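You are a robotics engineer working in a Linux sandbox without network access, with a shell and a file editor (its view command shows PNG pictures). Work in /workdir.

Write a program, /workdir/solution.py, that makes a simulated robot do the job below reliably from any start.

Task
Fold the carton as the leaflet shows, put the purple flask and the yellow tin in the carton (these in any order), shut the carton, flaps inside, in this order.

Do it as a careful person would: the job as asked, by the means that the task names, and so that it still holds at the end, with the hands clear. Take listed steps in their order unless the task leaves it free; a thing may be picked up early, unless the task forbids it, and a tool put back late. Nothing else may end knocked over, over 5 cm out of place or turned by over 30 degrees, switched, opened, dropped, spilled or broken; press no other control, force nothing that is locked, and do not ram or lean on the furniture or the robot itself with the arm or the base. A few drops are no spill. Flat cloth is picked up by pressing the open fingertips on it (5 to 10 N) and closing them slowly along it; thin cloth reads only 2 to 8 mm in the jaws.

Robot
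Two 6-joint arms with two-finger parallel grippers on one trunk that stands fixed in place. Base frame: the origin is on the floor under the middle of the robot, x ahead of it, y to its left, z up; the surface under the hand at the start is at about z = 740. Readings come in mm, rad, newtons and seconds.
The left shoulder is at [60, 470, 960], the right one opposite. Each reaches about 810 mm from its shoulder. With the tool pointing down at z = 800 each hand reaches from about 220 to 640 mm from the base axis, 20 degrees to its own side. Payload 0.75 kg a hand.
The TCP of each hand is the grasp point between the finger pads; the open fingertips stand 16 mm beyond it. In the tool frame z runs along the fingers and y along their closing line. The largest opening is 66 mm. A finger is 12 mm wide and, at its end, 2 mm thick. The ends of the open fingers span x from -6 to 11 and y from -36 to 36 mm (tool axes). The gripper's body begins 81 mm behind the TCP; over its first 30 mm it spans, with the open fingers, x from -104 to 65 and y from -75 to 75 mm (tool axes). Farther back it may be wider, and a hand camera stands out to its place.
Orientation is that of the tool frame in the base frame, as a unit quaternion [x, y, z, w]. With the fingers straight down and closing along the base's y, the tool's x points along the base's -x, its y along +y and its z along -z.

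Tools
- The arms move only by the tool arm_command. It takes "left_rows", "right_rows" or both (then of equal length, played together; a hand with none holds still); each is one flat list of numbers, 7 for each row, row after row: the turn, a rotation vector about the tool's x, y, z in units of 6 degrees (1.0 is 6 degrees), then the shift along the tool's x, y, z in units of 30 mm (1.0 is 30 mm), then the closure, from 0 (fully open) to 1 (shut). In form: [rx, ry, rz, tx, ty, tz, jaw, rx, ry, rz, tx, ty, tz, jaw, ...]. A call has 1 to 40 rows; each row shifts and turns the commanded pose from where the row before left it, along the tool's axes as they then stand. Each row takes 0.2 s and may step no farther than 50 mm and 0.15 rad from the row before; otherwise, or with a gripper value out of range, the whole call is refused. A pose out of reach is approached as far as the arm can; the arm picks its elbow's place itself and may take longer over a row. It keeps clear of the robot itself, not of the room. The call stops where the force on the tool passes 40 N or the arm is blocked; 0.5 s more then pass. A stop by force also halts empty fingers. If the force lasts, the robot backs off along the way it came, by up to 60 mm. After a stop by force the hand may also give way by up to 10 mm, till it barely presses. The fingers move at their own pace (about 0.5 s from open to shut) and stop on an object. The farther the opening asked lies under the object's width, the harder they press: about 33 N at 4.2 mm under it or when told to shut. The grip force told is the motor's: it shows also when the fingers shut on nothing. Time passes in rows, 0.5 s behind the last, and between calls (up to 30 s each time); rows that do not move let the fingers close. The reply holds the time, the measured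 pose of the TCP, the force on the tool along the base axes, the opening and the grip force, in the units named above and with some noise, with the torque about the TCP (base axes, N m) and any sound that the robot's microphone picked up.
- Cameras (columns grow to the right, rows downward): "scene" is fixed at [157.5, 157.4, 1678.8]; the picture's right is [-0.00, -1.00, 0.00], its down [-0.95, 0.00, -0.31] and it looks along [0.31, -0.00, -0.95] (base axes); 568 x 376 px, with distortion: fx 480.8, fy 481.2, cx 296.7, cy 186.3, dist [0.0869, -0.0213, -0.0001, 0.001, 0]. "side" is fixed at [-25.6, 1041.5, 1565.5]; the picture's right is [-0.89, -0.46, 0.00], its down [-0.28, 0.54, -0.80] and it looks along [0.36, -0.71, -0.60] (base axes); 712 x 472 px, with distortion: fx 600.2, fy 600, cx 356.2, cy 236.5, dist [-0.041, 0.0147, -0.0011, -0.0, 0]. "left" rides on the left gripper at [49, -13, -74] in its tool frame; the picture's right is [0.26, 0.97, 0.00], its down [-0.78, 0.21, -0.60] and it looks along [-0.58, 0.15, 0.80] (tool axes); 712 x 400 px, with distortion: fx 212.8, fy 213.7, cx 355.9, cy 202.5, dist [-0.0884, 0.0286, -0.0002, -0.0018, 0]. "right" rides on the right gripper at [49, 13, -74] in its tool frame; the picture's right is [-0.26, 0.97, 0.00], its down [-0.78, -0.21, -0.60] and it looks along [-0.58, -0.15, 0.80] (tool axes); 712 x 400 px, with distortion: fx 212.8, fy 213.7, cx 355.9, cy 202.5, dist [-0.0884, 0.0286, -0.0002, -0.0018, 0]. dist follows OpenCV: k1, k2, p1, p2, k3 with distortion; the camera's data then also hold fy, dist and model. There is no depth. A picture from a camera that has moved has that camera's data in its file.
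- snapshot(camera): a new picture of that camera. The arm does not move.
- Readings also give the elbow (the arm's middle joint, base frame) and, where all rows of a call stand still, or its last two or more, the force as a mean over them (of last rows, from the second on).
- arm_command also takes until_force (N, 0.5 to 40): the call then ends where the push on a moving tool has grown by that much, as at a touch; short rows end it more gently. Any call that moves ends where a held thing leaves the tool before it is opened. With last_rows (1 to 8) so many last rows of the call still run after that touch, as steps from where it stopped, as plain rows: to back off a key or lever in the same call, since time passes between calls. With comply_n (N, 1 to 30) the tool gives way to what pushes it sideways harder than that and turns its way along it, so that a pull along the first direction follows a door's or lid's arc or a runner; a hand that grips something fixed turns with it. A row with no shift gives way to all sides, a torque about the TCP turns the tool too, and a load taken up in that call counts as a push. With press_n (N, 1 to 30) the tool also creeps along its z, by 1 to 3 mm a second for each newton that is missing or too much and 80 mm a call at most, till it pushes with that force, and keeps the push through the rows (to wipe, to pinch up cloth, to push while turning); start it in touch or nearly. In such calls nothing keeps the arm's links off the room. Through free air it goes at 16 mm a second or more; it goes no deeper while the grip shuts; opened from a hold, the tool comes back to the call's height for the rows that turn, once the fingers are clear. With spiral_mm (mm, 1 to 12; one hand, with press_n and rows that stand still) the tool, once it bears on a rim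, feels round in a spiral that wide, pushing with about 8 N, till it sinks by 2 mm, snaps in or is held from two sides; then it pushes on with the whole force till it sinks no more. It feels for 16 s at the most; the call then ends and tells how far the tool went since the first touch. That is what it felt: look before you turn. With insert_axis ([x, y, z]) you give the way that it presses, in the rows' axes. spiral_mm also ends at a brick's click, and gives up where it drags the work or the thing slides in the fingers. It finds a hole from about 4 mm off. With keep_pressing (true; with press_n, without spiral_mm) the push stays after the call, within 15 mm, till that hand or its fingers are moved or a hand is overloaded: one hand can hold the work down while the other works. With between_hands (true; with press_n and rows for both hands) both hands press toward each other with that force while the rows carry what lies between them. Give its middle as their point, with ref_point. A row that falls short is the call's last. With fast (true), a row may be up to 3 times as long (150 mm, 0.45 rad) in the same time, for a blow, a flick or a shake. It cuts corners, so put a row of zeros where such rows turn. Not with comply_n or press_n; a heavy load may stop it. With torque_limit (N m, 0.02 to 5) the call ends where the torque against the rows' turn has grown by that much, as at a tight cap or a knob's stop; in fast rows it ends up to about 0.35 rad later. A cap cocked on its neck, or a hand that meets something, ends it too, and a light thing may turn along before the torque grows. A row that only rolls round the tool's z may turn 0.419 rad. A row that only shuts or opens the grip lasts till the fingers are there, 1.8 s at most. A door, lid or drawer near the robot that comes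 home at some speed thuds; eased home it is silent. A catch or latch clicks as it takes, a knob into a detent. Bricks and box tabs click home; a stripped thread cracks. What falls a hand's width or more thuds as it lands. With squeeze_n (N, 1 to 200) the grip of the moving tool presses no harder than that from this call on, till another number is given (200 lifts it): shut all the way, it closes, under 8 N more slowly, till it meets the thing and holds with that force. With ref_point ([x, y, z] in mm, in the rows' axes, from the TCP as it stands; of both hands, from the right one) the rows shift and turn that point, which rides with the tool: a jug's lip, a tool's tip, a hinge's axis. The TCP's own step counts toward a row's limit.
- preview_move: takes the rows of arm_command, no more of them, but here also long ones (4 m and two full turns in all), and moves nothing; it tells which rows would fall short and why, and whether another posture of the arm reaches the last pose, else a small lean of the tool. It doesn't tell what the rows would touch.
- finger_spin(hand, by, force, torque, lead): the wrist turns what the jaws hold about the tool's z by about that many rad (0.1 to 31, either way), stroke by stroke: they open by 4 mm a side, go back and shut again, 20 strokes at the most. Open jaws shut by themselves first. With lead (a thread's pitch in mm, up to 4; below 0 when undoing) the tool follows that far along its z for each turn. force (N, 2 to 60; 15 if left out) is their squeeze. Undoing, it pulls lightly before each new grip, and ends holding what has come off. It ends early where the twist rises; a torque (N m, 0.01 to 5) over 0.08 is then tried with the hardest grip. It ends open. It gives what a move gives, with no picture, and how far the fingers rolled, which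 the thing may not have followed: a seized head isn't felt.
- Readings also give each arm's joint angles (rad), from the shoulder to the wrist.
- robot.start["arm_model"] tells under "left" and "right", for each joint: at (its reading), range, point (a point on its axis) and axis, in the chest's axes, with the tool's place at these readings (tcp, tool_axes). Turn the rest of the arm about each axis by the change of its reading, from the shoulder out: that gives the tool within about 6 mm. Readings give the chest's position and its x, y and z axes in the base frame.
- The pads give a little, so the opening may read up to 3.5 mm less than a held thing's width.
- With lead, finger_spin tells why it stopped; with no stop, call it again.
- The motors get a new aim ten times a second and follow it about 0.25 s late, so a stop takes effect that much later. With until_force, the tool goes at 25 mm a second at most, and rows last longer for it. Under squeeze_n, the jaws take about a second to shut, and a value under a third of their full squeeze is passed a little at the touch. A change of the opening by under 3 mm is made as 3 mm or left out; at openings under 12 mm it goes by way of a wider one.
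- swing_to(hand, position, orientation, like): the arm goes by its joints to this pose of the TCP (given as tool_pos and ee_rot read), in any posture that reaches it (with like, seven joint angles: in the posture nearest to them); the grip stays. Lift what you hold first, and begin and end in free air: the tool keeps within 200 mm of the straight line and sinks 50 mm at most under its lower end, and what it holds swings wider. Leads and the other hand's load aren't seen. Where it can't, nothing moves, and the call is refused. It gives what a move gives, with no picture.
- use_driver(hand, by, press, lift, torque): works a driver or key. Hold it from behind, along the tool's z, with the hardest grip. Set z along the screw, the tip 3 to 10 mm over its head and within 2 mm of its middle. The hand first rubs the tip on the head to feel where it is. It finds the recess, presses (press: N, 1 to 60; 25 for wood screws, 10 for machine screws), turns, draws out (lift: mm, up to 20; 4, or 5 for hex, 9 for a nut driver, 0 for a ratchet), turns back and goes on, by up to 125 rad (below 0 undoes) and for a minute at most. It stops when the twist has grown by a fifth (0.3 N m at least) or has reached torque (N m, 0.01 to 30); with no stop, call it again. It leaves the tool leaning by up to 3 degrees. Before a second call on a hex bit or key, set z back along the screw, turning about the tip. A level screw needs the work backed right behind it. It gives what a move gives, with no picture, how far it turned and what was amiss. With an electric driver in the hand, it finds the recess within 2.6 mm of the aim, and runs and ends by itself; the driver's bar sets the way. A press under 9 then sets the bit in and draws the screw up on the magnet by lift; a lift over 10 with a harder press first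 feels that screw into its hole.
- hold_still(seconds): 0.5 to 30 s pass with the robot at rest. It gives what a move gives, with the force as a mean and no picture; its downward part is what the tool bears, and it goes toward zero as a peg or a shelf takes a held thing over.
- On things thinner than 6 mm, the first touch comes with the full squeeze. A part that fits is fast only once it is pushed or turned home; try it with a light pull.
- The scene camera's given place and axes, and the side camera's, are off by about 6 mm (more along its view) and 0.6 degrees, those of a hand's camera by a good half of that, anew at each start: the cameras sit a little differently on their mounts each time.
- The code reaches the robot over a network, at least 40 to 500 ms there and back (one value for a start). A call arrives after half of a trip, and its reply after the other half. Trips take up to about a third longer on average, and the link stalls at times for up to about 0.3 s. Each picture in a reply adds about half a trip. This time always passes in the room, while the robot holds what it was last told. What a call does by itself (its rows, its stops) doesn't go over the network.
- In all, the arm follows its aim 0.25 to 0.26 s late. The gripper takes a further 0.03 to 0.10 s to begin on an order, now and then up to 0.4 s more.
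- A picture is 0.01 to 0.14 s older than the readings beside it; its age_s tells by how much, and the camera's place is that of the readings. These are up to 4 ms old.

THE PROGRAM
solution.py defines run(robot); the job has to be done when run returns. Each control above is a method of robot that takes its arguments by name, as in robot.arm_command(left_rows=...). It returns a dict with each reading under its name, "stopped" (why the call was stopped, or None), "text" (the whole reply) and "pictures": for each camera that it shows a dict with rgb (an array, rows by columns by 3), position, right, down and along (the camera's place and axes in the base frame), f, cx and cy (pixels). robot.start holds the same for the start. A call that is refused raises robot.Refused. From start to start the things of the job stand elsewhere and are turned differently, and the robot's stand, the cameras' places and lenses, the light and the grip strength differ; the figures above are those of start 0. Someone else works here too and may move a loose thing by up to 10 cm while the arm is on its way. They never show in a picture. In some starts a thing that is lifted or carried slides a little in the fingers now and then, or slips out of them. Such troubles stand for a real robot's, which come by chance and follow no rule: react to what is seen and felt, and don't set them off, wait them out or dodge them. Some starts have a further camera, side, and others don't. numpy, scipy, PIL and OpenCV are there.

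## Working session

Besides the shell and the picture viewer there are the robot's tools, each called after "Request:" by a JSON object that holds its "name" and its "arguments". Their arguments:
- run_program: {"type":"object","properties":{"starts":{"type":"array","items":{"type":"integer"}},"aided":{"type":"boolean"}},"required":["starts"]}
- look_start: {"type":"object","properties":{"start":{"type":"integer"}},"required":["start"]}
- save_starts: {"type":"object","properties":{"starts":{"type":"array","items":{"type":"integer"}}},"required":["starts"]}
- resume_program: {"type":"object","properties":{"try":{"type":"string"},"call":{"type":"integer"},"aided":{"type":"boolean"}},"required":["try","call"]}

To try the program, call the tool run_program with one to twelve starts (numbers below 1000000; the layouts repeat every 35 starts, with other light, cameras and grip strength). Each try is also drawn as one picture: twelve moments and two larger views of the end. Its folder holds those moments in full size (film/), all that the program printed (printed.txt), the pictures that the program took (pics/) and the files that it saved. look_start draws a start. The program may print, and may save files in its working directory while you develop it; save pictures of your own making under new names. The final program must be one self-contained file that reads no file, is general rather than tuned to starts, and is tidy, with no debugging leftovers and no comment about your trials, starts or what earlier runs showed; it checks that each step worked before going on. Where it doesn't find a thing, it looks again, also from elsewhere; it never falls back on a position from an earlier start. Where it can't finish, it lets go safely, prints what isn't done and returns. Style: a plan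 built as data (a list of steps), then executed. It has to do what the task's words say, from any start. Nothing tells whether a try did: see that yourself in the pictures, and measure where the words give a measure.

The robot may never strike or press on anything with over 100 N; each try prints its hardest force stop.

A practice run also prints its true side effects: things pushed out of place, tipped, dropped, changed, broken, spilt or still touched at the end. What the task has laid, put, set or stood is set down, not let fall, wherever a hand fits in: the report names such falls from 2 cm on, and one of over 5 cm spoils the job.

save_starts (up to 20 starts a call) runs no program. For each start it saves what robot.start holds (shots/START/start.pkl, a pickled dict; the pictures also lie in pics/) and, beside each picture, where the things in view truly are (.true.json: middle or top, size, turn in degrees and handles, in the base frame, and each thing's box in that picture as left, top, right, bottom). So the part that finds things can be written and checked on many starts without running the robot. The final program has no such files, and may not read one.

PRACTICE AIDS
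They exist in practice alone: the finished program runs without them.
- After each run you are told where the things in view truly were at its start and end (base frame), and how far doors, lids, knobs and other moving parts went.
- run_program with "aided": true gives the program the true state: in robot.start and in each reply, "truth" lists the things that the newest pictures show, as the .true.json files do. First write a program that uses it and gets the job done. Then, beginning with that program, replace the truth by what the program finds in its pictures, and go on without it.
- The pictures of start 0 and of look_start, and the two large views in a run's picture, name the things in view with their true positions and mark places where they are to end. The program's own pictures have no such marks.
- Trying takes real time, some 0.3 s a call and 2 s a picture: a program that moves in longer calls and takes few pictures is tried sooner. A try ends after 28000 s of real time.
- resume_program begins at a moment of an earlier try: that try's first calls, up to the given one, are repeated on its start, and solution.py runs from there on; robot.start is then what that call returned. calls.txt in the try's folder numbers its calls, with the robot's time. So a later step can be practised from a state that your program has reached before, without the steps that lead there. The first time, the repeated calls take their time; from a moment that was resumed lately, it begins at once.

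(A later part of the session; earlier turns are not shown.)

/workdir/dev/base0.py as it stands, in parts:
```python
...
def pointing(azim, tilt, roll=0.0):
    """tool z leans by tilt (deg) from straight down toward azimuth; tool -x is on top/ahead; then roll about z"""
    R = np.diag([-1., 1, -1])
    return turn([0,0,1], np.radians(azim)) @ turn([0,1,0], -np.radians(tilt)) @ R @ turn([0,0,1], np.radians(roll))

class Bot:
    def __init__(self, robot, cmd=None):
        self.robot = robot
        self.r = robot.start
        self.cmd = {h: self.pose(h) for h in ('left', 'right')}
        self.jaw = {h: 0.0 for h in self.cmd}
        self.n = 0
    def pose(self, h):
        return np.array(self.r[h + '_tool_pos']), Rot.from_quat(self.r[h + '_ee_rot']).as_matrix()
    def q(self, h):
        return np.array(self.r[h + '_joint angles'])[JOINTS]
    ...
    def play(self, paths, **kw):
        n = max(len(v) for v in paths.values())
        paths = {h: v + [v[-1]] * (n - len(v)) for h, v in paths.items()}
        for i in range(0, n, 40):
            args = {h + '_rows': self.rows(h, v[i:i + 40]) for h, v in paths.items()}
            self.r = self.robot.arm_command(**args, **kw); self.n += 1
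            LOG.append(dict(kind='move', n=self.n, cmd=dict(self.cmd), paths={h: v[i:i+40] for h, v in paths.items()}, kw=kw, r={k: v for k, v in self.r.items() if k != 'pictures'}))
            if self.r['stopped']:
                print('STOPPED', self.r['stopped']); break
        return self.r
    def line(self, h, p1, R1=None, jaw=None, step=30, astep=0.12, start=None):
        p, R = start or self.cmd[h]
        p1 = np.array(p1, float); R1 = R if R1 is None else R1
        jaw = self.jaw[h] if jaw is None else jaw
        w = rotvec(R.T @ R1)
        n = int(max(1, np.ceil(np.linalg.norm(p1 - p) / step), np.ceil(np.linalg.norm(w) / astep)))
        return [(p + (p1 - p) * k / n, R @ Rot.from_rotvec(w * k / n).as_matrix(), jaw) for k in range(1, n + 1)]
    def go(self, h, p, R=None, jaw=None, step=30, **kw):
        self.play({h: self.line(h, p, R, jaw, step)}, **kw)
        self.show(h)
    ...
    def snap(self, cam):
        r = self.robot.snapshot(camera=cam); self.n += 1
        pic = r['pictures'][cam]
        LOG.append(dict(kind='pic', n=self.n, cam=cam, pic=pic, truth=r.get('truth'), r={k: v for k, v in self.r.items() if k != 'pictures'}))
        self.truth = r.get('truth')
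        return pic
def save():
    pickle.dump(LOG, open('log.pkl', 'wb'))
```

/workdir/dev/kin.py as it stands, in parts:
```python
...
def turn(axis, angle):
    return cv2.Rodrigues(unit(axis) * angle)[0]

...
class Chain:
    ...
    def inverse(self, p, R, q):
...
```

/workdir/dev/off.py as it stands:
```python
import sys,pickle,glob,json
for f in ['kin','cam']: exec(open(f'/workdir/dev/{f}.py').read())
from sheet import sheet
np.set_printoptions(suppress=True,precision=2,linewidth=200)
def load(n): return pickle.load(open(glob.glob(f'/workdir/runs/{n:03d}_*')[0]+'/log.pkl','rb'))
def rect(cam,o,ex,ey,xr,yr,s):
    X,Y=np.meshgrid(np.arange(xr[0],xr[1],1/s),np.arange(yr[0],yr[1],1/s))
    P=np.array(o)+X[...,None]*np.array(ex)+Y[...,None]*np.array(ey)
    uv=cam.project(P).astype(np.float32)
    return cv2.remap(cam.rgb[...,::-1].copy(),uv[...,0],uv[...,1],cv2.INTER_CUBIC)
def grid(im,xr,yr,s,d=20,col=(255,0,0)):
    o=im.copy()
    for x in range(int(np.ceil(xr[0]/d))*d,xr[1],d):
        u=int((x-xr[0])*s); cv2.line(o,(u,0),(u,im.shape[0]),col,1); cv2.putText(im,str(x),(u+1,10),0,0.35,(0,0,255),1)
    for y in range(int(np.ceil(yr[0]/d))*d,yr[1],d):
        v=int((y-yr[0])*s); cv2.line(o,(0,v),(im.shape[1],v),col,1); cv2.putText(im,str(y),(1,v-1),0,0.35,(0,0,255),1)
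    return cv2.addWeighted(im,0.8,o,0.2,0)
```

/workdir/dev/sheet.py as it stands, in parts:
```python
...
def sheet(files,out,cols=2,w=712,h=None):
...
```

View /workdir/tmp/s.png

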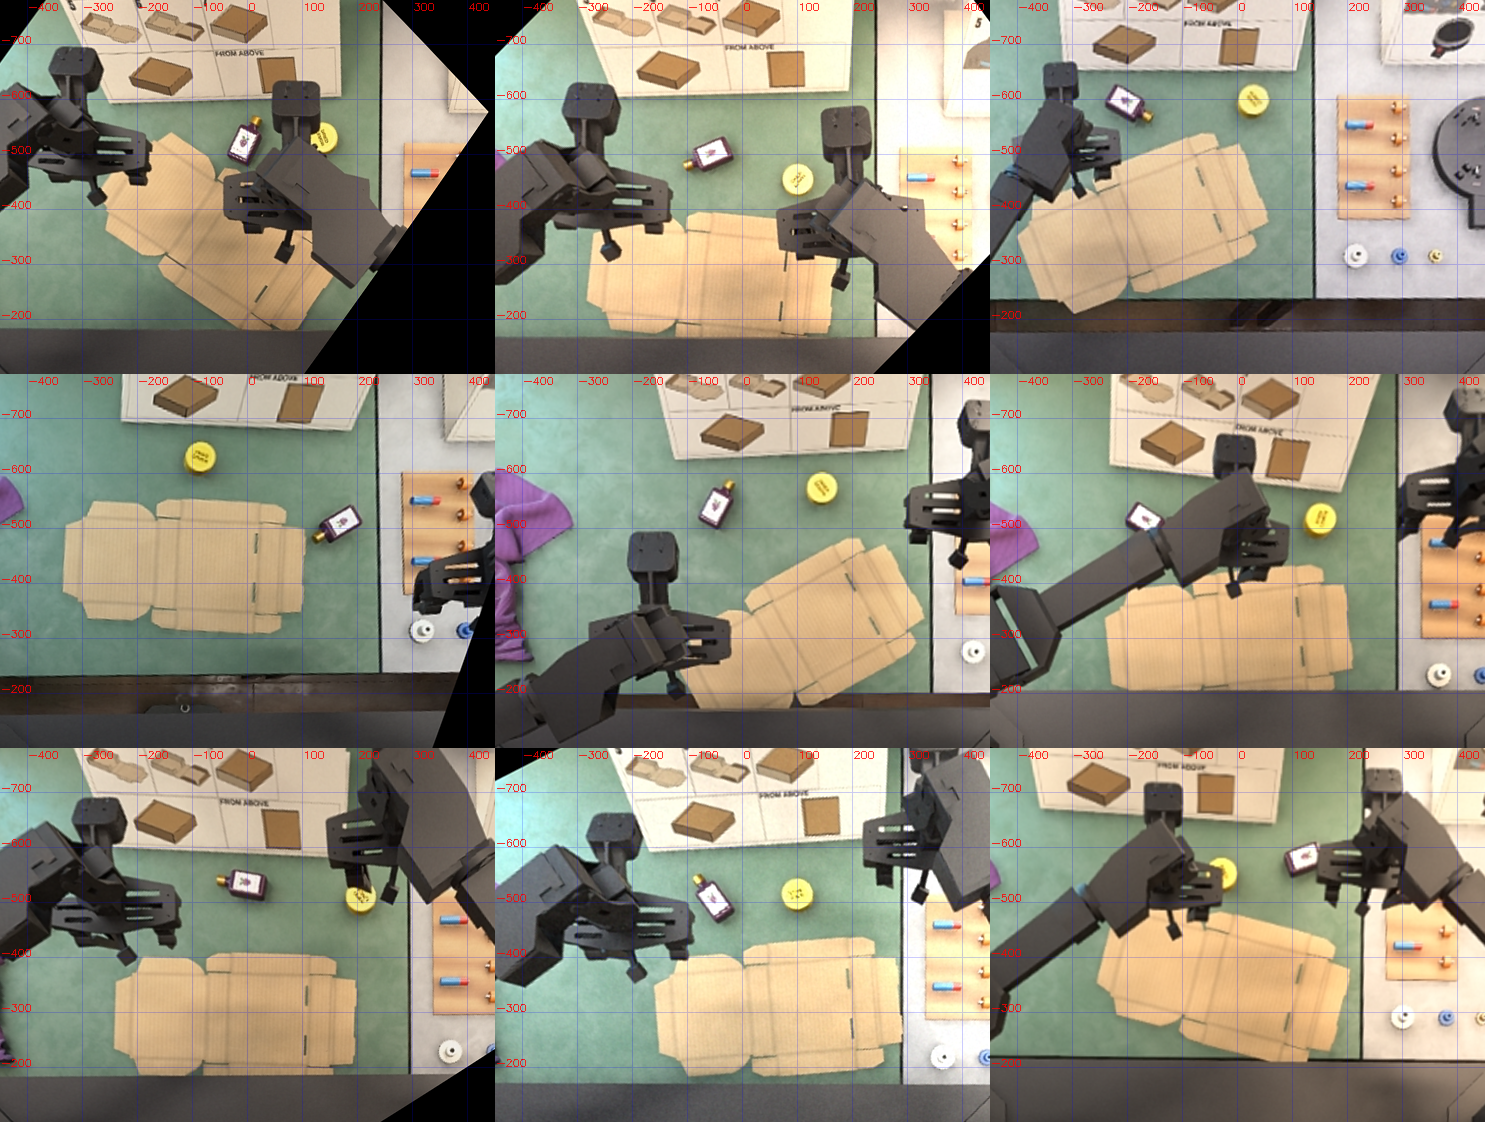

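```bash
cd /workdir
cat >> dev/base0.py <<'EOF'

def truth_frame(truth):
    t = [t for t in truth if t['name'] == 'carton'][0]
    return np.r_[t['centre'][:2], 740.], turn([0, 0, 1], np.radians(t['yaw']))
def angles(r):
    out = []
    for t in sorted(r.get('truth') or [], key=lambda t: t['name']):
        if t['name'] == 'carton': out.insert(0, f"C{t['centre']} y{t['yaw']} t{t['tilt']}")
        elif t['name'].startswith('carton') and 'now' in t and abs(t['now']) > 0.5: out.append(f"{t['name'][7:]}={t['now']:.0f}")
    return ' '.join(out)
EOF
cat > dev/e2.py <<'EOF'
def run(robot):
    b = Bot(robot)
    o, C = truth_frame(robot.start['truth'])
    def tcp(P, R, tip): return o + C @ np.array(P, float) - R @ np.array(tip, float)
    try:
        RL = C @ pointing(-90, 35); tl = [9, 0, 16]
        RR = C @ turn([0, 1, 0], np.radians(10)) @ pointing(90, 28); tr = [9, -33, 16]
        print('far finger', RR @ np.array([0, -33, 0]))
        b.play({'left': b.line('left', tcp([0, 140, 150], RL, tl), RL, 1), 'right': b.line('right', tcp([135, -120, 150], RR, tr), RR, 0)})
        b.snap('scene')
        b.play({'left': b.line('left', tcp([20, 50, 30], RL, tl)), 'right': b.line('right', tcp([135, -25, 30], RR, tr))})
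        for z in (10, 0, -10, -20):
            b.go('left', tcp([20, 50, z], RL, tl), step=5)
        for z in (10, 0, -10):
            b.go('right', tcp([135, -25, z], RR, tr), step=5)
        b.snap('right'); b.snap('side')
        for x, z in [(128, -10), (120, -10), (112, -8), (110, 0), (108, 8), (106, 14), (102, 20), (95, 24), (85, 26), (75, 26), (65, 26), (85, 26), (110, 26)]:
            b.go('right', tcp([x, -25, z], RR, tr), step=3)
            print('    ', x, z, angles(b.r))
            if (x, z) in [(112, -8), (106, 14), (75, 26)]: b.snap('right')
        b.snap('side')
        for k in range(3):
            b.r = robot.hold_still(seconds=3); print(angles(b.r))
    finally:
        save()
EOF
cat dev/kin.py dev/base0.py dev/e2.py > solution.py
```

```text
(no output)
```

Request:
{"name": "run_program", "arguments": {"starts": [19], "aided": true}}

```text
start 19: the program ran to its end; ended at 44 s after 32 calls; force stops 0; side effects: none; picture: runs/004_start19/film.png
truly, at the start (base frame, mm): carton middle [371.0, 47.0, 741.0], turned 10.0 degrees; purple flask middle [555.0, 123.0, 753.0], turned 90.0 degrees; carton inside top [371.0, 48.0, 743.0], turned 10.0 degrees; yellow tin middle [558.0, -57.0, 753.0], turned 170.0 degrees; carton back wall middle [355.0, 138.0, 741.0], turned to -0.0 degrees (shut 90.0, open 0.0); carton left back ear middle [257.0, 120.0, 741.0], turned to 0.0 degrees (shut 90.0, open 0.0); carton lid middle [340.0, 225.0, 741.0], turned to 0.0 degrees (shut 90.0, open 0.0); carton left lid wing middle [250.0, 212.0, 741.0], turned to 0.0 degrees (shut 90.0, open 0.0); carton left side middle [272.0, 29.0, 741.0], turned to 0.0 degrees (shut 90.0, open 0.0); carton right back ear middle [454.0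, 155.0, 741.0], turned to 0.0 degrees (shut 90.0, open 0.0); carton right lid wing middle [430.0, 243.0, 741.0], turned to 0.0 degrees (shut 90.0, open 0.0); carton inner wall middle [395.0, -89.0, 741.0], turned to 0.0 degrees (shut 90.0, open 0.0); carton left front ear middle [289.0, -64.0, 741.0], turned to 0.0 degrees (shut 90.0, open 0.0); carton wall top middle [391.0, -67.0, 741.0], turned to 0.0 degrees (shut 90.0, open 0.0); carton lid flap middle [326.0, 307.0, 741.0], turned to 0.0 degrees (shut 90.0, open 0.0); carton front wall middle [387.0, -45.0, 741.0], turned to -0.0 degrees (shut 90.0, open 0.0)
truly, at the end (base frame, mm): carton middle [371.0, 47.0, 741.0], turned 10.0 degrees; purple flask middle [555.0, 123.0, 753.0], turned 90.0 degrees; carton inside top [371.0, 48.0, 743.0], turned 10.0 degrees; yellow tin middle [558.0, -57.0, 753.0], turned 170.0 degrees; carton back wall middle [355.0, 138.0, 741.0], turned to -0.0 degrees (shut 90.0, open 0.0); carton right back ear middle [454.0, 155.0, 741.0], turned to 0.0 degrees (shut 90.0, open 0.0); carton lid middle [340.0, 225.0, 741.0], turned to 0.0 degrees (shut 90.0, open 0.0); carton right front ear middle [487.0, -29.0, 741.0], turned to 0.0 degrees (shut 90.0, open 0.0); carton right lid wing middle [430.0, 243.0, 741.0], turned to 0.0 degrees (shut 90.0, open 0.0); carton left back ear middle [257.0, 120.0, 741.0], turned to 0.0 degrees (shut 90.0, open 0.0); carton right side middle [471.0, 64.0, 741.0], turned to 0.0 degrees (shut 90.0, open 0.0); carton front wall middle [387.0, -45.0, 741.0], turned to -0.0 degrees (shut 90.0, open 0.0); carton wall top middle [391.0, -67.0, 741.0], turned to 0.0 degrees (shut 90.0, open 0.0); carton inner wall middle [395.0, -89.0, 741.0], turned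 to 0.0 degrees (shut 90.0, open 0.0); carton left lid wing middle [250.0, 212.0, 741.0], turned to 0.0 degrees (shut 90.0, open 0.0); carton left side middle [272.0, 29.0, 741.0], turned to 0.0 degrees (shut 90.0, open 0.0)
truly, parts that move: carton back wall turns from 90 (shut) to 0 (open) degrees: -0 at the start, -0 to -0 on the way, -0 at the end; carton left back ear turns from 90 (shut) to 0 (open) degrees: 0 at the start, 0 to 0 on the way, 0 at the end; carton lid turns from 90 (shut) to 0 (open) degrees: 0 at the start, 0 to 0 on the way, 0 at the end; carton left lid wing turns from 90 (shut) to 0 (open) degrees: 0 at the start, 0 to 0 on the way, 0 at the end; carton left side turns from 90 (shut) to 0 (open) degrees: 0 at the start, 0 to 0 on the way, 0 at the end; carton right back ear turns from 90 (shut) to 0 (open) degrees: 0 at the start, 0 to 0 on the way, 0 at the end; carton right lid wing turns from 90 (shut) to 0 (open) degrees: 0 at the start, 0 to 0 on the way, 0 at the end; carton inner wall turns from 90 (shut) to 0 (open) degrees: 0 at the start, 0 to 0 on the way, 0 at the end
07]
13 right t 14.8 cmd [472.5  39.9 753.8] err [  5.3 -53.6  41.7] [-1.3  1.5 -0.3] F [24.3, 19.1, -5.7] q [ 0.67  1.21  0.5   0.51  1.39 -1.1 ]
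     128 -10 C[371.0, 47.0, 741.0] y10.0 t0
14 right t 16.0 cmd [464.6  38.6 753.8] err [  4.7 -54.4  43.1] [-1.4  1.4 -0.4] F [24.5, 18.7, -5.1] q [ 0.68  1.13  0.64  0.52  1.32 -1.13]
     120 -10 C[371.0, 47.0, 741.0] y10.0 t0
15 right t 17.2 cmd [456.7  37.2 755.8] err [  6.  -53.8  43. ] [-1.4  1.4 -0.4] F [24.2, 18.9, -5.7] q [ 0.69  1.09  0.72  0.52  1.29 -1.14]
     112 -8 C[371.0, 47.0, 741.0] y10.0 t0
17 right t 18.7 cmd [454.7  36.8 763.8] err [  5.8 -52.8  41.7] [-1.3  1.3 -0.2] F [23.7, 18.1, -5.7] q [ 0.69  1.07  0.74  0.52  1.29 -1.14]
     110 0 C[371.0, 47.0, 741.0] y10.0 t0
18 right t 19.9 cmd [452.8  36.5 771.8] err [  7.2 -52.7  42.6] [-1.1  1.  -0.3] F [20.3, 14.6, -6.6] q [ 0.69  1.05  0.75  0.52  1.29 -1.14]
     108 8 C[371.0, 47.0, 741.0] y10.0 t0
19 right t 21.2 cmd [450.8  36.1 777.8] err [  6.4 -51.3  42.2] [-1.1  1.1 -0.3] F [21.2, 18.3, -5.7] q [ 0.69  1.03  0.76  0.52  1.29 -1.13]
     106 14 C[371.0, 47.0, 741.0] y10.0 t0
21 right t 22.6 cmd [446.8  35.4 783.8] err [  5.9 -53.2  42.4] [-1.3  1.4 -0.4] F [22.5, 17.5, -4.9] q [ 0.7   1.    0.81  0.52  1.29 -1.13]
     102 20 C[371.0, 47.0, 741.0] y10.0 t0
22 right t 23.8 cmd [440.   34.2 787.8] err [  6.4 -52.6  43.3] [-1.3  1.4 -0.3] F [21.6, 16.8, -4.6] q [ 0.7   0.97  0.86  0.52  1.27 -1.13]
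     95 24 C[371.0, 47.0, 741.0] y10.0 t0
23 right t 25.3 cmd [430.1  32.5 789.8] err [  6.3 -52.5  43.8] [-1.3  1.2 -0.4] F [19.8, 15.8, -4.6] q [ 0.71  0.92  0.94  0.53  1.24 -1.14]
     85 26 C[371.0, 47.0, 741.0] y10.0 t0
24 right t 26.7 cmd [420.3  30.7 789.8] err [  6.9 -53.3  45.4] [-1.3  1.2 -0.4] F [18.0, 15.3, -5.2] q [ 0.72  0.88  1.01  0.54  1.2  -1.16]
     75 26 C[371.0, 47.0, 741.0] y10.0 t0
26 right t 28.4 cmd [410.4  29.  789.8] err [  6.9 -53.   45.8] [-1.3  1.2 -0.4] F [18.5, 14.7, -5.5] q [ 0.73  0.84  1.08  0.55  1.17 -1.17]
     65 26 C[371.0, 47.0, 741.0] y10.0 t0
27 right t 30.4 cmd [430.1  32.5 789.8] err [  6.2 -48.9  67.8] [ 0.4 -0.2  0. ] F [-16.5, -13.8, 0.1] q [ 0.71  0.87  0.95  0.54  1.23 -1.15]
     85 26 C[371.0, 47.0, 741.0] y10.0 t0
28 right t 32.8 cmd [454.7  36.8 789.8] err [  5.7 -48.4  67.4] [ 0.4 -0.2  0. ] F [-20.3, -16.0, -0.1] q [ 0.69  0.99  0.73  0.52  1.34 -1.12]
     110 26 C[371.0, 47.0, 741.0] y10.0 t0
C[371.0, 47.0, 741.0] y10.0 t0
C[371.0, 47.0, 741.0] y10.0 t0
C[371.0, 47.0, 741.0] y10.0 t0
```

```bash
cd /workdir; head -12 runs/004_start19/printed.txt | cut -c1-220; cd dev; python3 -c "
from off import *
for e in load(4)[:9]:
    if e['kind']=='move': print(e['n'],[l for l in e['r']['text'].split('\n') if not l.startswith(('left_','right_','chest','clock'))])
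"; python3 sheet.py 4 '*' 3 520
```

```text
far finger [32.00492824  5.64333236 -5.73038986]
4 left t 6.5 cmd [381.7 101.5 768.3] err [-18.8  41.   67.8] [-0.6 -0.4 -0.2] F [-2.3, 2.0, 4.4] q [ 0.65  0.34  2.08  1.07  0.47 -1.67]
5 left t 7.5 cmd [381.7 101.5 758.3] err [-18.   39.8  68. ] [-0.6 -0.6 -0.5] F [-1.1, 0.3, 5.1] q [ 0.65  0.36  2.08  1.12  0.45 -1.74]
6 left t 8.6 cmd [381.7 101.5 748.3] err [-16.9  39.5  68.9] [-0.8 -0.7 -0.3] F [1.8, 0.1, 5.8] q [ 0.65  0.39  2.08  1.18  0.44 -1.8 ]
7 left t 9.6 cmd [381.7 101.5 738.3] err [-16.6  39.2  67.4] [-0.6 -0.7 -0.3] F [0.8, 0.4, 4.6] q [ 0.65  0.42  2.08  1.24  0.43 -1.87]
8 right t 11.1 cmd [479.3  41.2 773.8] err [  5.3 -53.7  46.6] [-0.8  1.2 -0.4] F [14.4, 11.7, -4.5] q [ 0.67  1.24  0.35  0.51  1.49 -1.05]
9 right t 12.1 cmd [479.3  41.2 763.8] err [  7.5 -52.3  56.5] [-0.3  0.5 -0.4] F [10.2, 7.3, -0.1] q [ 0.67  1.24  0.35  0.51  1.47 -1.06]
10 right t 13.1 cmd [479.3  41.2 753.8] err [  5.9 -51.3  57.1] [-0.5  0.5 -0.4] F [-4.5, -4.2, -0.5] q [ 0.67  1.24  0.38  0.51  1.44 -1.07]
13 right t 14.8 cmd [472.5  39.9 753.8] err [  5.3 -53.6  41.7] [-1.3  1.5 -0.3] F [24.3, 19.1, -5.7] q [ 0.67  1.21  0.5   0.51  1.39 -1.1 ]
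     128 -10 C[371.0, 47.0, 741.0] y10.0 t0
14 right t 16.0 cmd [464.6  38.6 753.8] err [  4.7 -54.4  43.1] [-1.4  1.4 -0.4] F [24.5, 18.7, -5.1] q [ 0.68  1.13  0.64  0.52  1.32 -1.13]
     120 -10 C[371.0, 47.0, 741.0] y10.0 t0
1 ["left joints allow a turn about the tool's z of: [1.571, -4.363]", "right joints allow a turn about the tool's z of: [4.014, -1.92]"]
3 ['right hand out of reach, approached as far as the arm can: row 3 (row 3: joint 2 at its end (1 is at the shoulder); short by 5.0 mm and 0.0 rad)', "left joints allow a turn about the tool's z of: [1.396, -4.538]", "right joints allow a turn about the tool's z of: [4.014, -1.92]"]
4 ["left joints allow a turn about the tool's z of: [1.396, -4.712]"]
5 ["left joints allow a turn about the tool's z of: [1.222, -4.712]"]
6 ["left joints allow a turn about the tool's z of: [1.222, -4.887]"]
7 ["left joints allow a turn about the tool's z of: [1.222, -4.887]"]
8 ["right joints allow a turn about the tool's z of: [4.014, -1.92]"]
9 ["right joints allow a turn about the tool's z of: [4.014, -1.92]"]
['002_scene.png', '012_right.png', '013_side.png', '018_right.png', '023_right.png', '029_right.png', '034_side.png']
```

View /workdir/tmp/s.png

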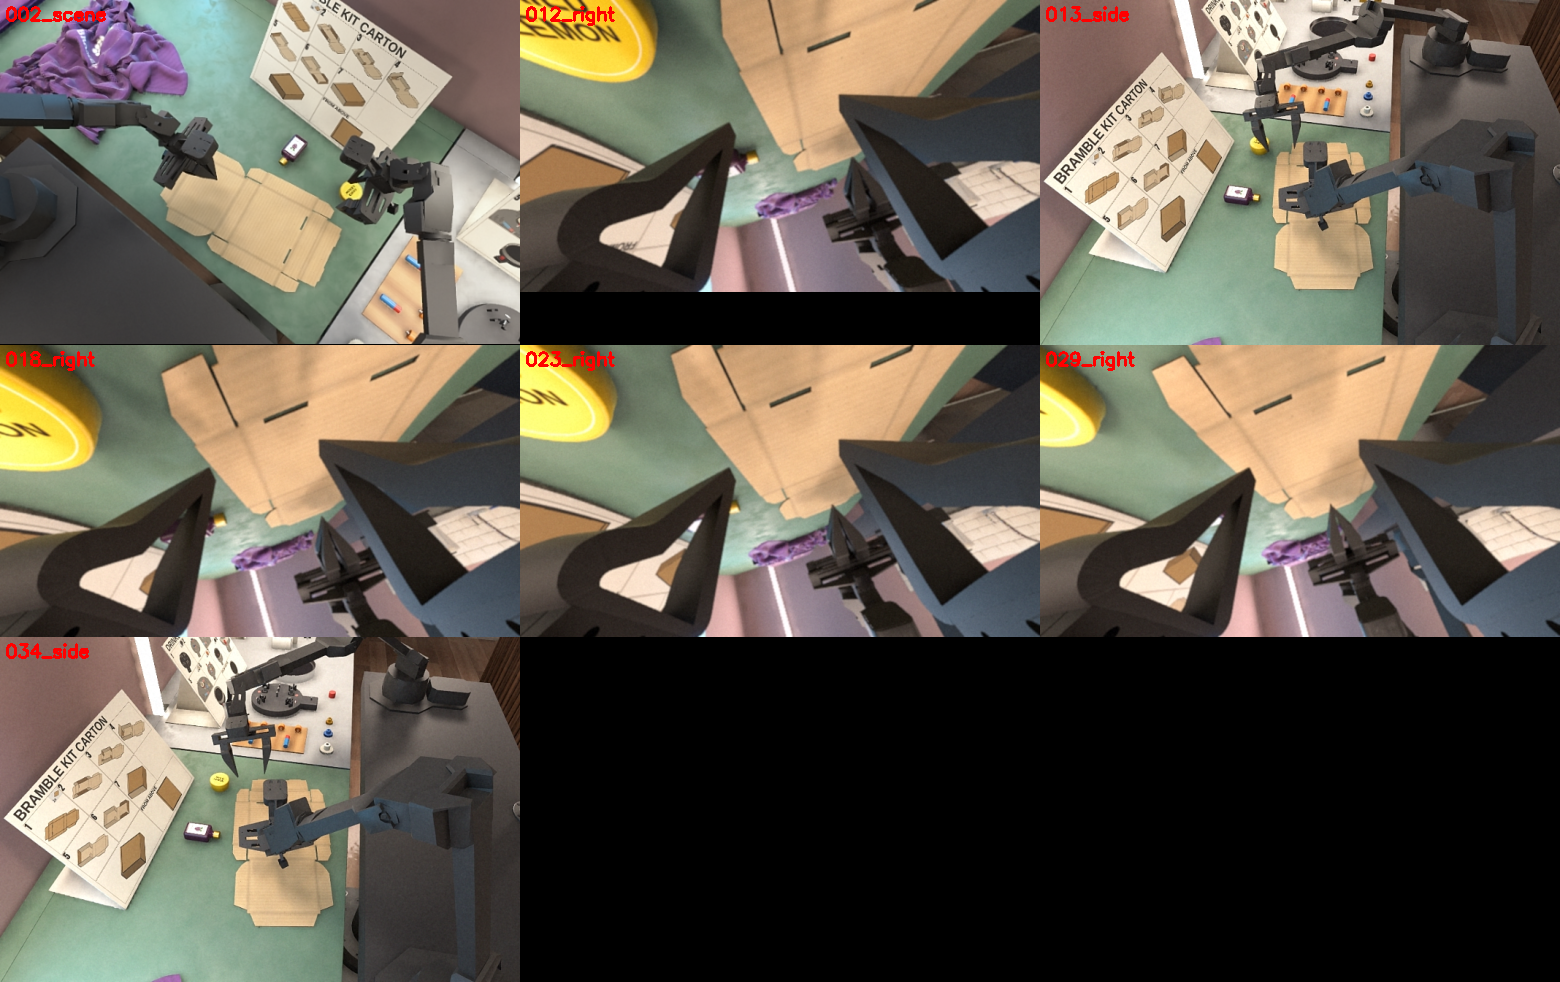

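```bash
cd /workdir; python3 - <<'EOF'
s=open('dev/base0.py').read()
s=s.replace("""        self.n = 0
""","""        self.n = 0
        d0 = pickle.load(open('/workdir/shots/0/start.pkl', 'rb'))
        self.chain = {h: Chain(d0['arm_model'][h], np.array([0, 0, 960.])) for h in self.cmd}
""",1)
s=s.replace("""        paths = {h: v + [v[-1]] * (n - len(v)) for h, v in paths.items()}
""","""        paths = {h: v + [v[-1]] * (n - len(v)) for h, v in paths.items()}
        for h, v in paths.items():
            q = self.q(h)
            for p, R, _ in v:
                q, e = self.chain[h].inverse(p, R, q)
                if e > 1: raise RuntimeError(f'{h} unreachable {p} {q} {e}')
""",1)
s=s.replace("""            if self.r['stopped']:""","""            for l in self.r['text'].split('\\n'):
                if not l.startswith(('left_', 'right_', 'chest', 'clock')) and 'joints allow' not in l: print('   !', l)
            if self.r['stopped']:""",1)
open('dev/base0.py','w').write(s)
EOF
sed -i 's/135, -120, 150/135, -80, 120/' dev/e2.py; cat dev/kin.py dev/base0.py dev/e2.py > solution.py
```

```text
(no output)
```

Request:
{"name": "run_program", "arguments": {"starts": [4], "aided": true}}

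```text
start 4: the program ran to its end; ended at 45 s after 32 calls; force stops 0; side effects: kit box is still touched; picture: runs/005_start4/film.png
truly, at the start (base frame, mm): carton middle [344.0, -38.0, 741.0], turned 6.0 degrees; purple flask middle [524.0, 21.0, 753.0], turned 123.0 degrees; carton inside top [344.0, -36.0, 743.0], turned 6.0 degrees; yellow tin middle [525.0, -186.0, 753.0], turned -146.0 degrees; carton lid middle [324.0, 142.0, 741.0], turned to 0.0 degrees (shut 90.0, open 0.0); carton back wall middle [334.0, 55.0, 741.0], turned to -0.0 degrees (shut 90.0, open 0.0); carton right lid wing middle [414.0, 155.0, 741.0], turned to 0.0 degrees (shut 90.0, open 0.0); carton left lid wing middle [233.0, 135.0, 741.0], turned to 0.0 degrees (shut 90.0, open 0.0); carton right back ear middle [434.0, 65.0, 741.0], turned to 0.0 degrees (shut 90.0, open 0.0); carton lid flap middle [314.0, 225.0, 741.0], turned to 0.0 degrees (shut 90.0, open 0.0); carton inner wall middle [360.0, -175.0, 741.0], turned to 0.0 degrees (shut 90.0, open 0.0); carton left back ear middle [234.0, 43.0, 741.0], turned to 0.0 degrees (shut 90.0, open 0.0); carton wall top middle [357.0, -153.0, 741.0], turned to 0.0 degrees (shut 90.0, open 0.0); carton front wall middle [355.0, -130.0, 741.0], turned to -0.0 degrees (shut 90.0, open 0.0); carton left front ear middle [255.0, -143.0, 741.0], turned to 0.0 degrees (shut 90.0, open 0.0); battery cell middle [350.0, -372.0, 752.0], turned -90.0 degrees
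truly, at the end (base frame, mm): carton middle [327.0, -44.0, 741.0], turned -8.0 degrees; purple flask middle [524.0, 21.0, 753.0], turned 123.0 degrees; carton inside top [327.0, -43.0, 743.0], turned -8.0 degrees; yellow tin middle [525.0, -186.0, 753.0], turned -146.0 degrees; carton right side middle [427.0, -58.0, 742.0], turned to 0.1 degrees (shut 90.0, open 0.0); carton back wall middle [340.0, 48.0, 742.0], turned to 0.3 degrees (shut 90.0, open 0.0); carton right back ear middle [439.0, 33.0, 742.0], turned to 0.1 degrees (shut 90.0, open 0.0); carton right front ear middle [413.0, -152.0, 742.0], turned to 0.0 degrees (shut 90.0, open 0.0); carton left back ear middle [241.0, 61.0, 742.0], turned to 0.1 degrees (shut 90.0, open 0.0); carton lid middle [353.0, 135.0, 742.0], turned to -0.3 degrees (shut 90.0, open 0.0); carton left side middle [227.0, -30.0, 742.0], turned to 0.1 degrees (shut 90.0, open 0.0); carton front wall middle [314.0, -137.0, 742.0], turned to 0.2 degrees (shut 90.0, open 0.0); carton right lid wing middle [443.0, 125.0, 742.0], turned to 0.0 degrees (shut 90.0, open 0.0); carton wall top middle [311.0, -159.0, 742.0], turned to -0.0 degrees (shut 90.0, open 0.0); carton inner wall middle [308.0, -181.0, 742.0], turned to -0.0 degrees (shut 90.0, open 0.0); carton left lid wing middle [263.0, 151.0, 742.0], turned to -0.0 degrees (shut 90.0, open 0.0)
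truly, parts that move: carton lid turns from 90 (shut) to 0 (open) degrees: 0 at the start, -0.4 to 0 on the way, -0.3 at the end; carton back wall turns from 90 (shut) to 0 (open) degrees: -0 at the start, -0 to 0.4 on the way, 0.3 at the end; carton right lid wing turns from 90 (shut) to 0 (open) degrees: 0 at the start, 0 to 0 on the way, 0 at the end; carton left lid wing turns from 90 (shut) to 0 (open) degrees: 0 at the start, 0 to 0 on the way, -0 at the end; carton right back ear turns from 90 (shut) to 0 (open) degrees: 0 at the start, 0 to 0.1 on the way, 0.1 at the end; carton lid flap turns from 90 (shut) to 0 (open) degrees: 0 at the start, 0 to 0 on the way, 0 at the end; carton inner wall turns from 90 (shut) to 0 (open) degrees: 0 at the start, 0 to 0 on the way, -0 at the end; carton left back ear turns from 90 (shut) to 0 (open) degrees: 0 at the start, 0 to 0.1 on the way, 0.1 at the end
753.8] err [ 9.8  0.2 15.4] [ 1.  -0.7 -0.3] F [7.6, 0.4, 13.7] q [ 0.65  0.95  1.13  0.61  1.01 -1.3 ]
     128 -10 C[349.0, -45.0, 741.0] y7.0 t0
14 right t 16.9 cmd [436.8 -53.  753.8] err [16.2  0.7 14.9] [ 1.6 -2.2 -0.5] F [20.7, 10.4, 7.2] q [ 0.65  0.92  1.18  0.62  0.96 -1.33]
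     120 -10 C[349.0, -45.0, 741.0] y7.0 t0
15 right t 18.1 cmd [428.8 -53.8 755.8] err [18.8 -0.7 12.8] [ 1.5 -2.2 -0.7] F [20.7, 9.8, 5.8] q [ 0.65  0.91  1.22  0.63  0.94 -1.34]
     112 -8 C[349.0, -45.0, 741.0] y7.0 t0
17 right t 19.6 cmd [426.8 -54.  763.8] err [16.7 -2.3  5.3] [ 1.2 -1.8 -0.6] F [21.3, 10.8, 0.5] q [ 0.65  0.9   1.23  0.63  0.94 -1.34]
     110 0 C[349.0, -45.0, 741.0] y6.0 t0
18 right t 20.8 cmd [424.8 -54.2 771.8] err [15.5 -5.2 -2.5] [ 0.4 -1.4 -0.9] F [20.5, 10.3, -3.4] q [ 0.65  0.88  1.25  0.62  0.94 -1.33]
     108 8 C[346.0, -46.0, 741.0] y5.0 t0
19 right t 22.1 cmd [422.8 -54.4 777.8] err [14.5 -8.3 -8.3] [-0.3 -0.9 -1.1] F [20.7, 8.1, -6.4] q [ 0.65  0.88  1.26  0.61  0.95 -1.31]
     106 14 C[343.0, -47.0, 741.0] y4.0 t0
21 right t 23.6 cmd [418.9 -54.8 783.8] err [ 15.1 -11.3 -12.3] [-0.6 -0.5 -1.3] F [22.5, 7.9, -7.9] q [ 0.65  0.86  1.29  0.61  0.95 -1.31]
     102 20 C[340.0, -47.0, 741.0] y2.0 t0 right side=3
22 right t 24.8 cmd [411.9 -55.6 787.8] err [ 17.1 -14.8 -13.9] [-1.1 -0.2 -1.4] F [24.8, 7.3, -8.0] q [ 0.65  0.84  1.32  0.61  0.94 -1.31]
     95 24 C[336.0, -47.0, 741.0] y0.0 t0 right side=7
23 right t 26.2 cmd [402.  -56.6 789.8] err [ 20.7 -18.9 -13.2] [-1.4 -0.3 -2. ] F [26.0, 5.4, -7.8] q [ 0.66  0.81  1.37  0.61  0.92 -1.31]
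     85 26 C[332.0, -47.0, 741.0] y-3.0 t0 right side=10
24 right t 27.7 cmd [392.  -57.7 789.8] err [ 25.1 -21.8 -12. ] [-1.3 -0.6 -2.5] F [26.8, 4.2, -6.3] q [ 0.66  0.78  1.42  0.62  0.89 -1.31]
     75 26 C[328.0, -46.0, 741.0] y-6.0 t0 right side=13
26 right t 29.3 cmd [382.1 -58.7 789.8] err [ 29.6 -23.7 -10.5] [-1.4 -0.9 -3.1] F [28.7, 1.5, -6.3] q [ 0.66  0.76  1.47  0.63  0.87 -1.32]
     65 26 C[324.0, -45.0, 741.0] y-8.0 t0 right side=15
27 right t 31.4 cmd [402.  -56.6 789.8] err [-0.7  0.4  2.6] [ 0.1 -0.3  0.4] F [-13.0, -9.0, 3.2] q [ 0.7   0.77  1.4   0.64  0.92 -1.31]
     85 26 C[325.0, -45.0, 741.0] y-8.0 t0
28 right t 33.9 cmd [426.8 -54.  789.8] err [-1.5 -0.2  2.3] [ 0.2 -0.2  0.3] F [-14.2, -9.1, 3.0] q [ 0.68  0.83  1.27  0.61  0.99 -1.29]
     110 26 C[325.0, -45.0, 741.0] y-8.0 t0
C[326.0, -44.0, 741.0] y-8.0 t0
C[327.0, -44.0, 741.0] y-8.0 t0
C[327.0, -44.0, 741.0] y-8.0 t0
```

```bash
cd /workdir; head -10 runs/005_start4/printed.txt | cut -c1-220; cd dev; python3 sheet.py 5 '*' 2 712 5 30
```

```text
far finger [32.32062481  3.39703455 -5.73038986]
4 left t 7.2 cmd [358.5  15.6 768.3] err [-0.5  0.5  4.4] [-0.  -0.1 -0.1] F [-6.8, 8.8, 6.0] q [ 0.87  0.69  1.69  0.96  0.4  -1.44]
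5 left t 8.3 cmd [358.5  15.6 758.3] err [-0.6  0.3  5.8] [-0.1 -0.1  0.2] F [-6.4, 8.4, 6.8] q [ 0.87  0.71  1.69  1.    0.39 -1.47]
6 left t 9.3 cmd [358.5  15.6 748.3] err [ 1.4 -2.1 11.2] [-0.5 -0.4 -0. ] F [-7.0, 10.0, 11.5] q [ 0.87  0.73  1.68  1.05  0.38 -1.52]
7 left t 10.4 cmd [358.5  15.6 738.3] err [ 3.6 -5.6 20.7] [-1.7 -1.   0.1] F [-7.6, 11.4, 20.2] q [ 0.87  0.74  1.67  1.1   0.37 -1.58]
8 right t 11.8 cmd [451.7 -51.4 773.8] err [ 0.1 -1.9  2.7] [-0.3  0.2  0.2] F [-12.7, -9.8, 4.8] q [ 0.65  0.94  1.12  0.59  1.05 -1.27]
9 right t 12.9 cmd [451.7 -51.4 763.8] err [ 1.1 -1.   6. ] [-0.  -0.1  0.1] F [-15.1, -12.7, 8.6] q [ 0.65  0.95  1.11  0.59  1.04 -1.28]
10 right t 14.0 cmd [451.7 -51.4 753.8] err [ 3.1 -0.3 15.7] [ 0.3 -0.1 -0.2] F [-22.0, -20.0, 18.6] q [ 0.65  0.96  1.1   0.6   1.03 -1.28]
13 right t 15.6 cmd [444.7 -52.1 753.8] err [ 9.8  0.2 15.4] [ 1.  -0.7 -0.3] F [7.6, 0.4, 13.7] q [ 0.65  0.95  1.13  0.61  1.01 -1.3 ]
     128 -10 C[349.0, -45.0, 741.0] y7.0 t0
['012_right.png', '013_side.png', '018_right.png', '023_right.png', '029_right.png']
```

View /workdir/tmp/s.png

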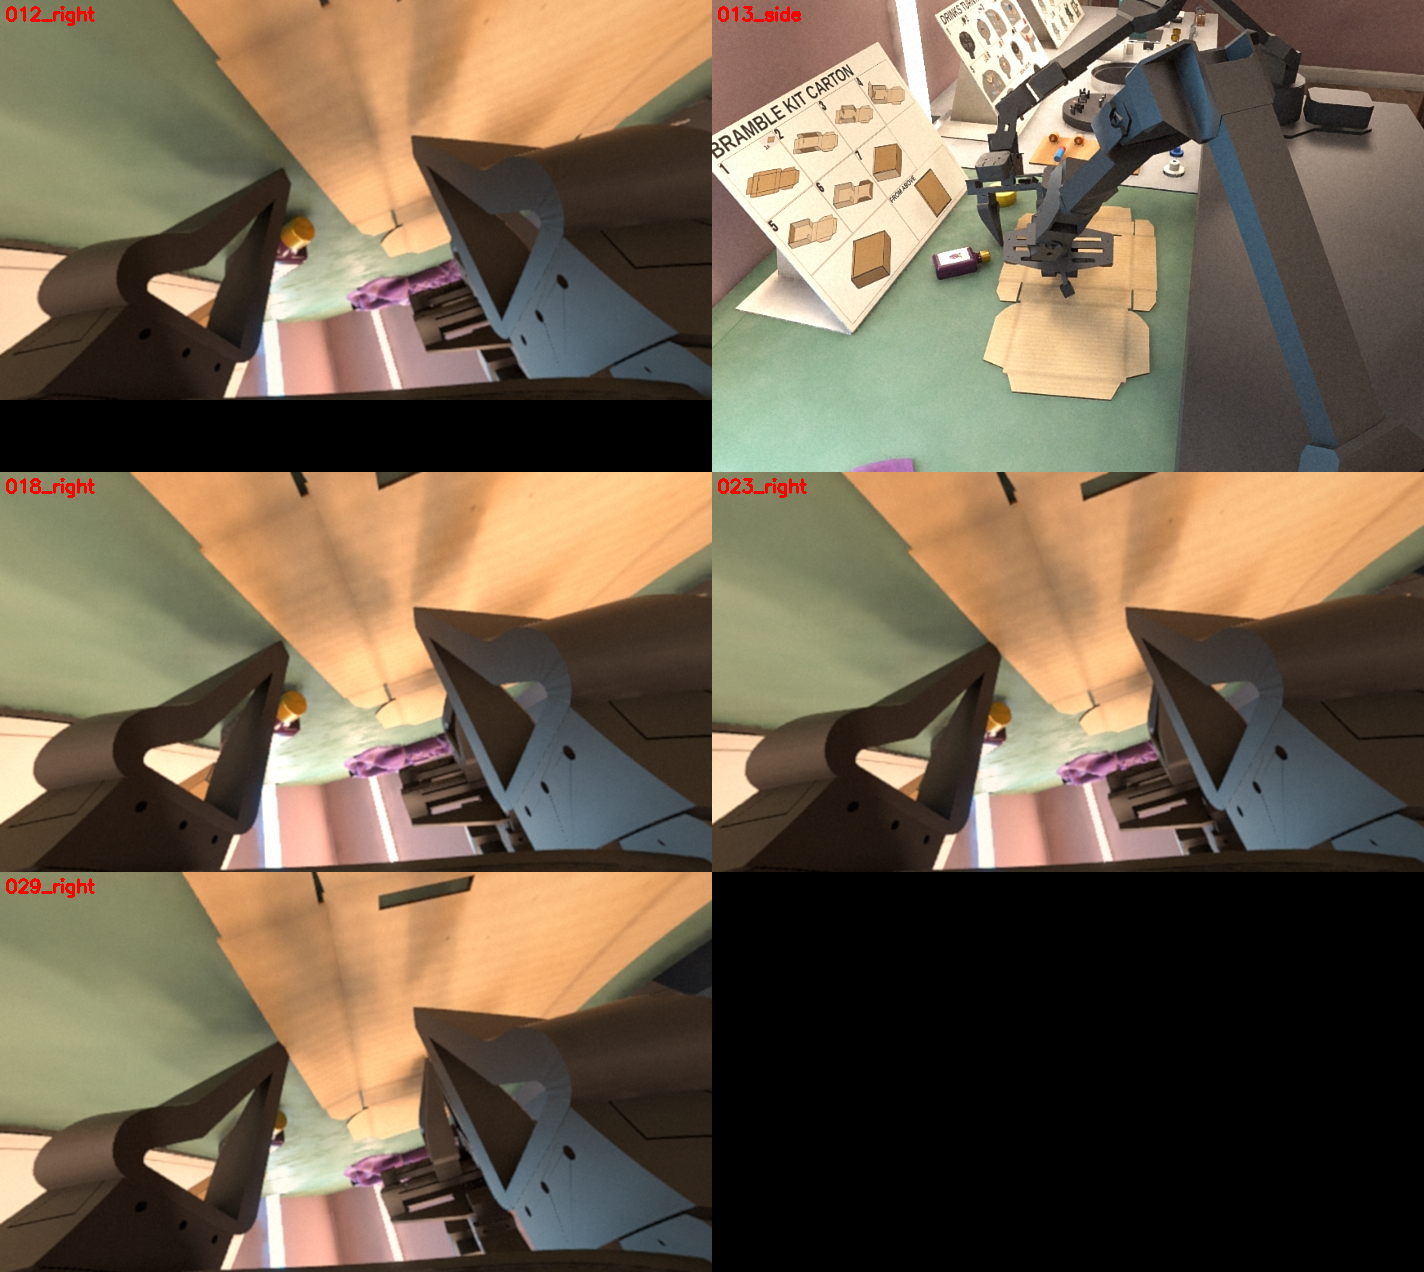

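```bash
cd /workdir; cat > dev/e3.py <<'EOF'
def run(robot):
    b = Bot(robot)
    o, C = truth_frame(robot.start['truth'])
    rng = np.random.default_rng(int(o[0]))
    home = {'left': [300, 400, 1000], 'right': [300, -400, 1000]}
    try:
        b.play({h: b.line(h, home[h], pointing(0, 0)) for h in home})
        b.snap('scene'); b.snap('side')
        for h, s in (('left', -1), ('right', 1)):
            k = 0
            while k < 22:
                R = C @ turn([0, 1, 0], np.radians(rng.uniform(-20, 20))) @ pointing(90 * s, rng.uniform(-5, 40), rng.uniform(-60, 60))
                P = np.array([rng.uniform(-60, 90), rng.uniform(-110, 200), rng.uniform(45, 140)])
                p = o + C @ P
                q = b.q(h); ok = True
                path = b.line(h, p, R, jaw=[0, 0, 1][k % 3])
                for p1, R1, _ in path:
                    q1, e = b.chain[h].inverse(p1, R1, q)
                    if e > 0.5 or q1[1] > 1.17 or q1[4] < 0.25 or np.abs(q1 - q).max() > 0.35 or abs(q1[5]) > 2.9: ok = False
                    q = q1
                if not ok: continue
                b.play({h: path}); b.snap(h); k += 1
            b.play({h: b.line(h, b.cmd[h][0] + [0, 0, 80], jaw=0)})
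            b.play({h: b.line(h, home[h], pointing(0, 0))})
    finally:
        save()
EOF
cat dev/kin.py dev/base0.py dev/e3.py > solution.py
```

```text
(no output)
```

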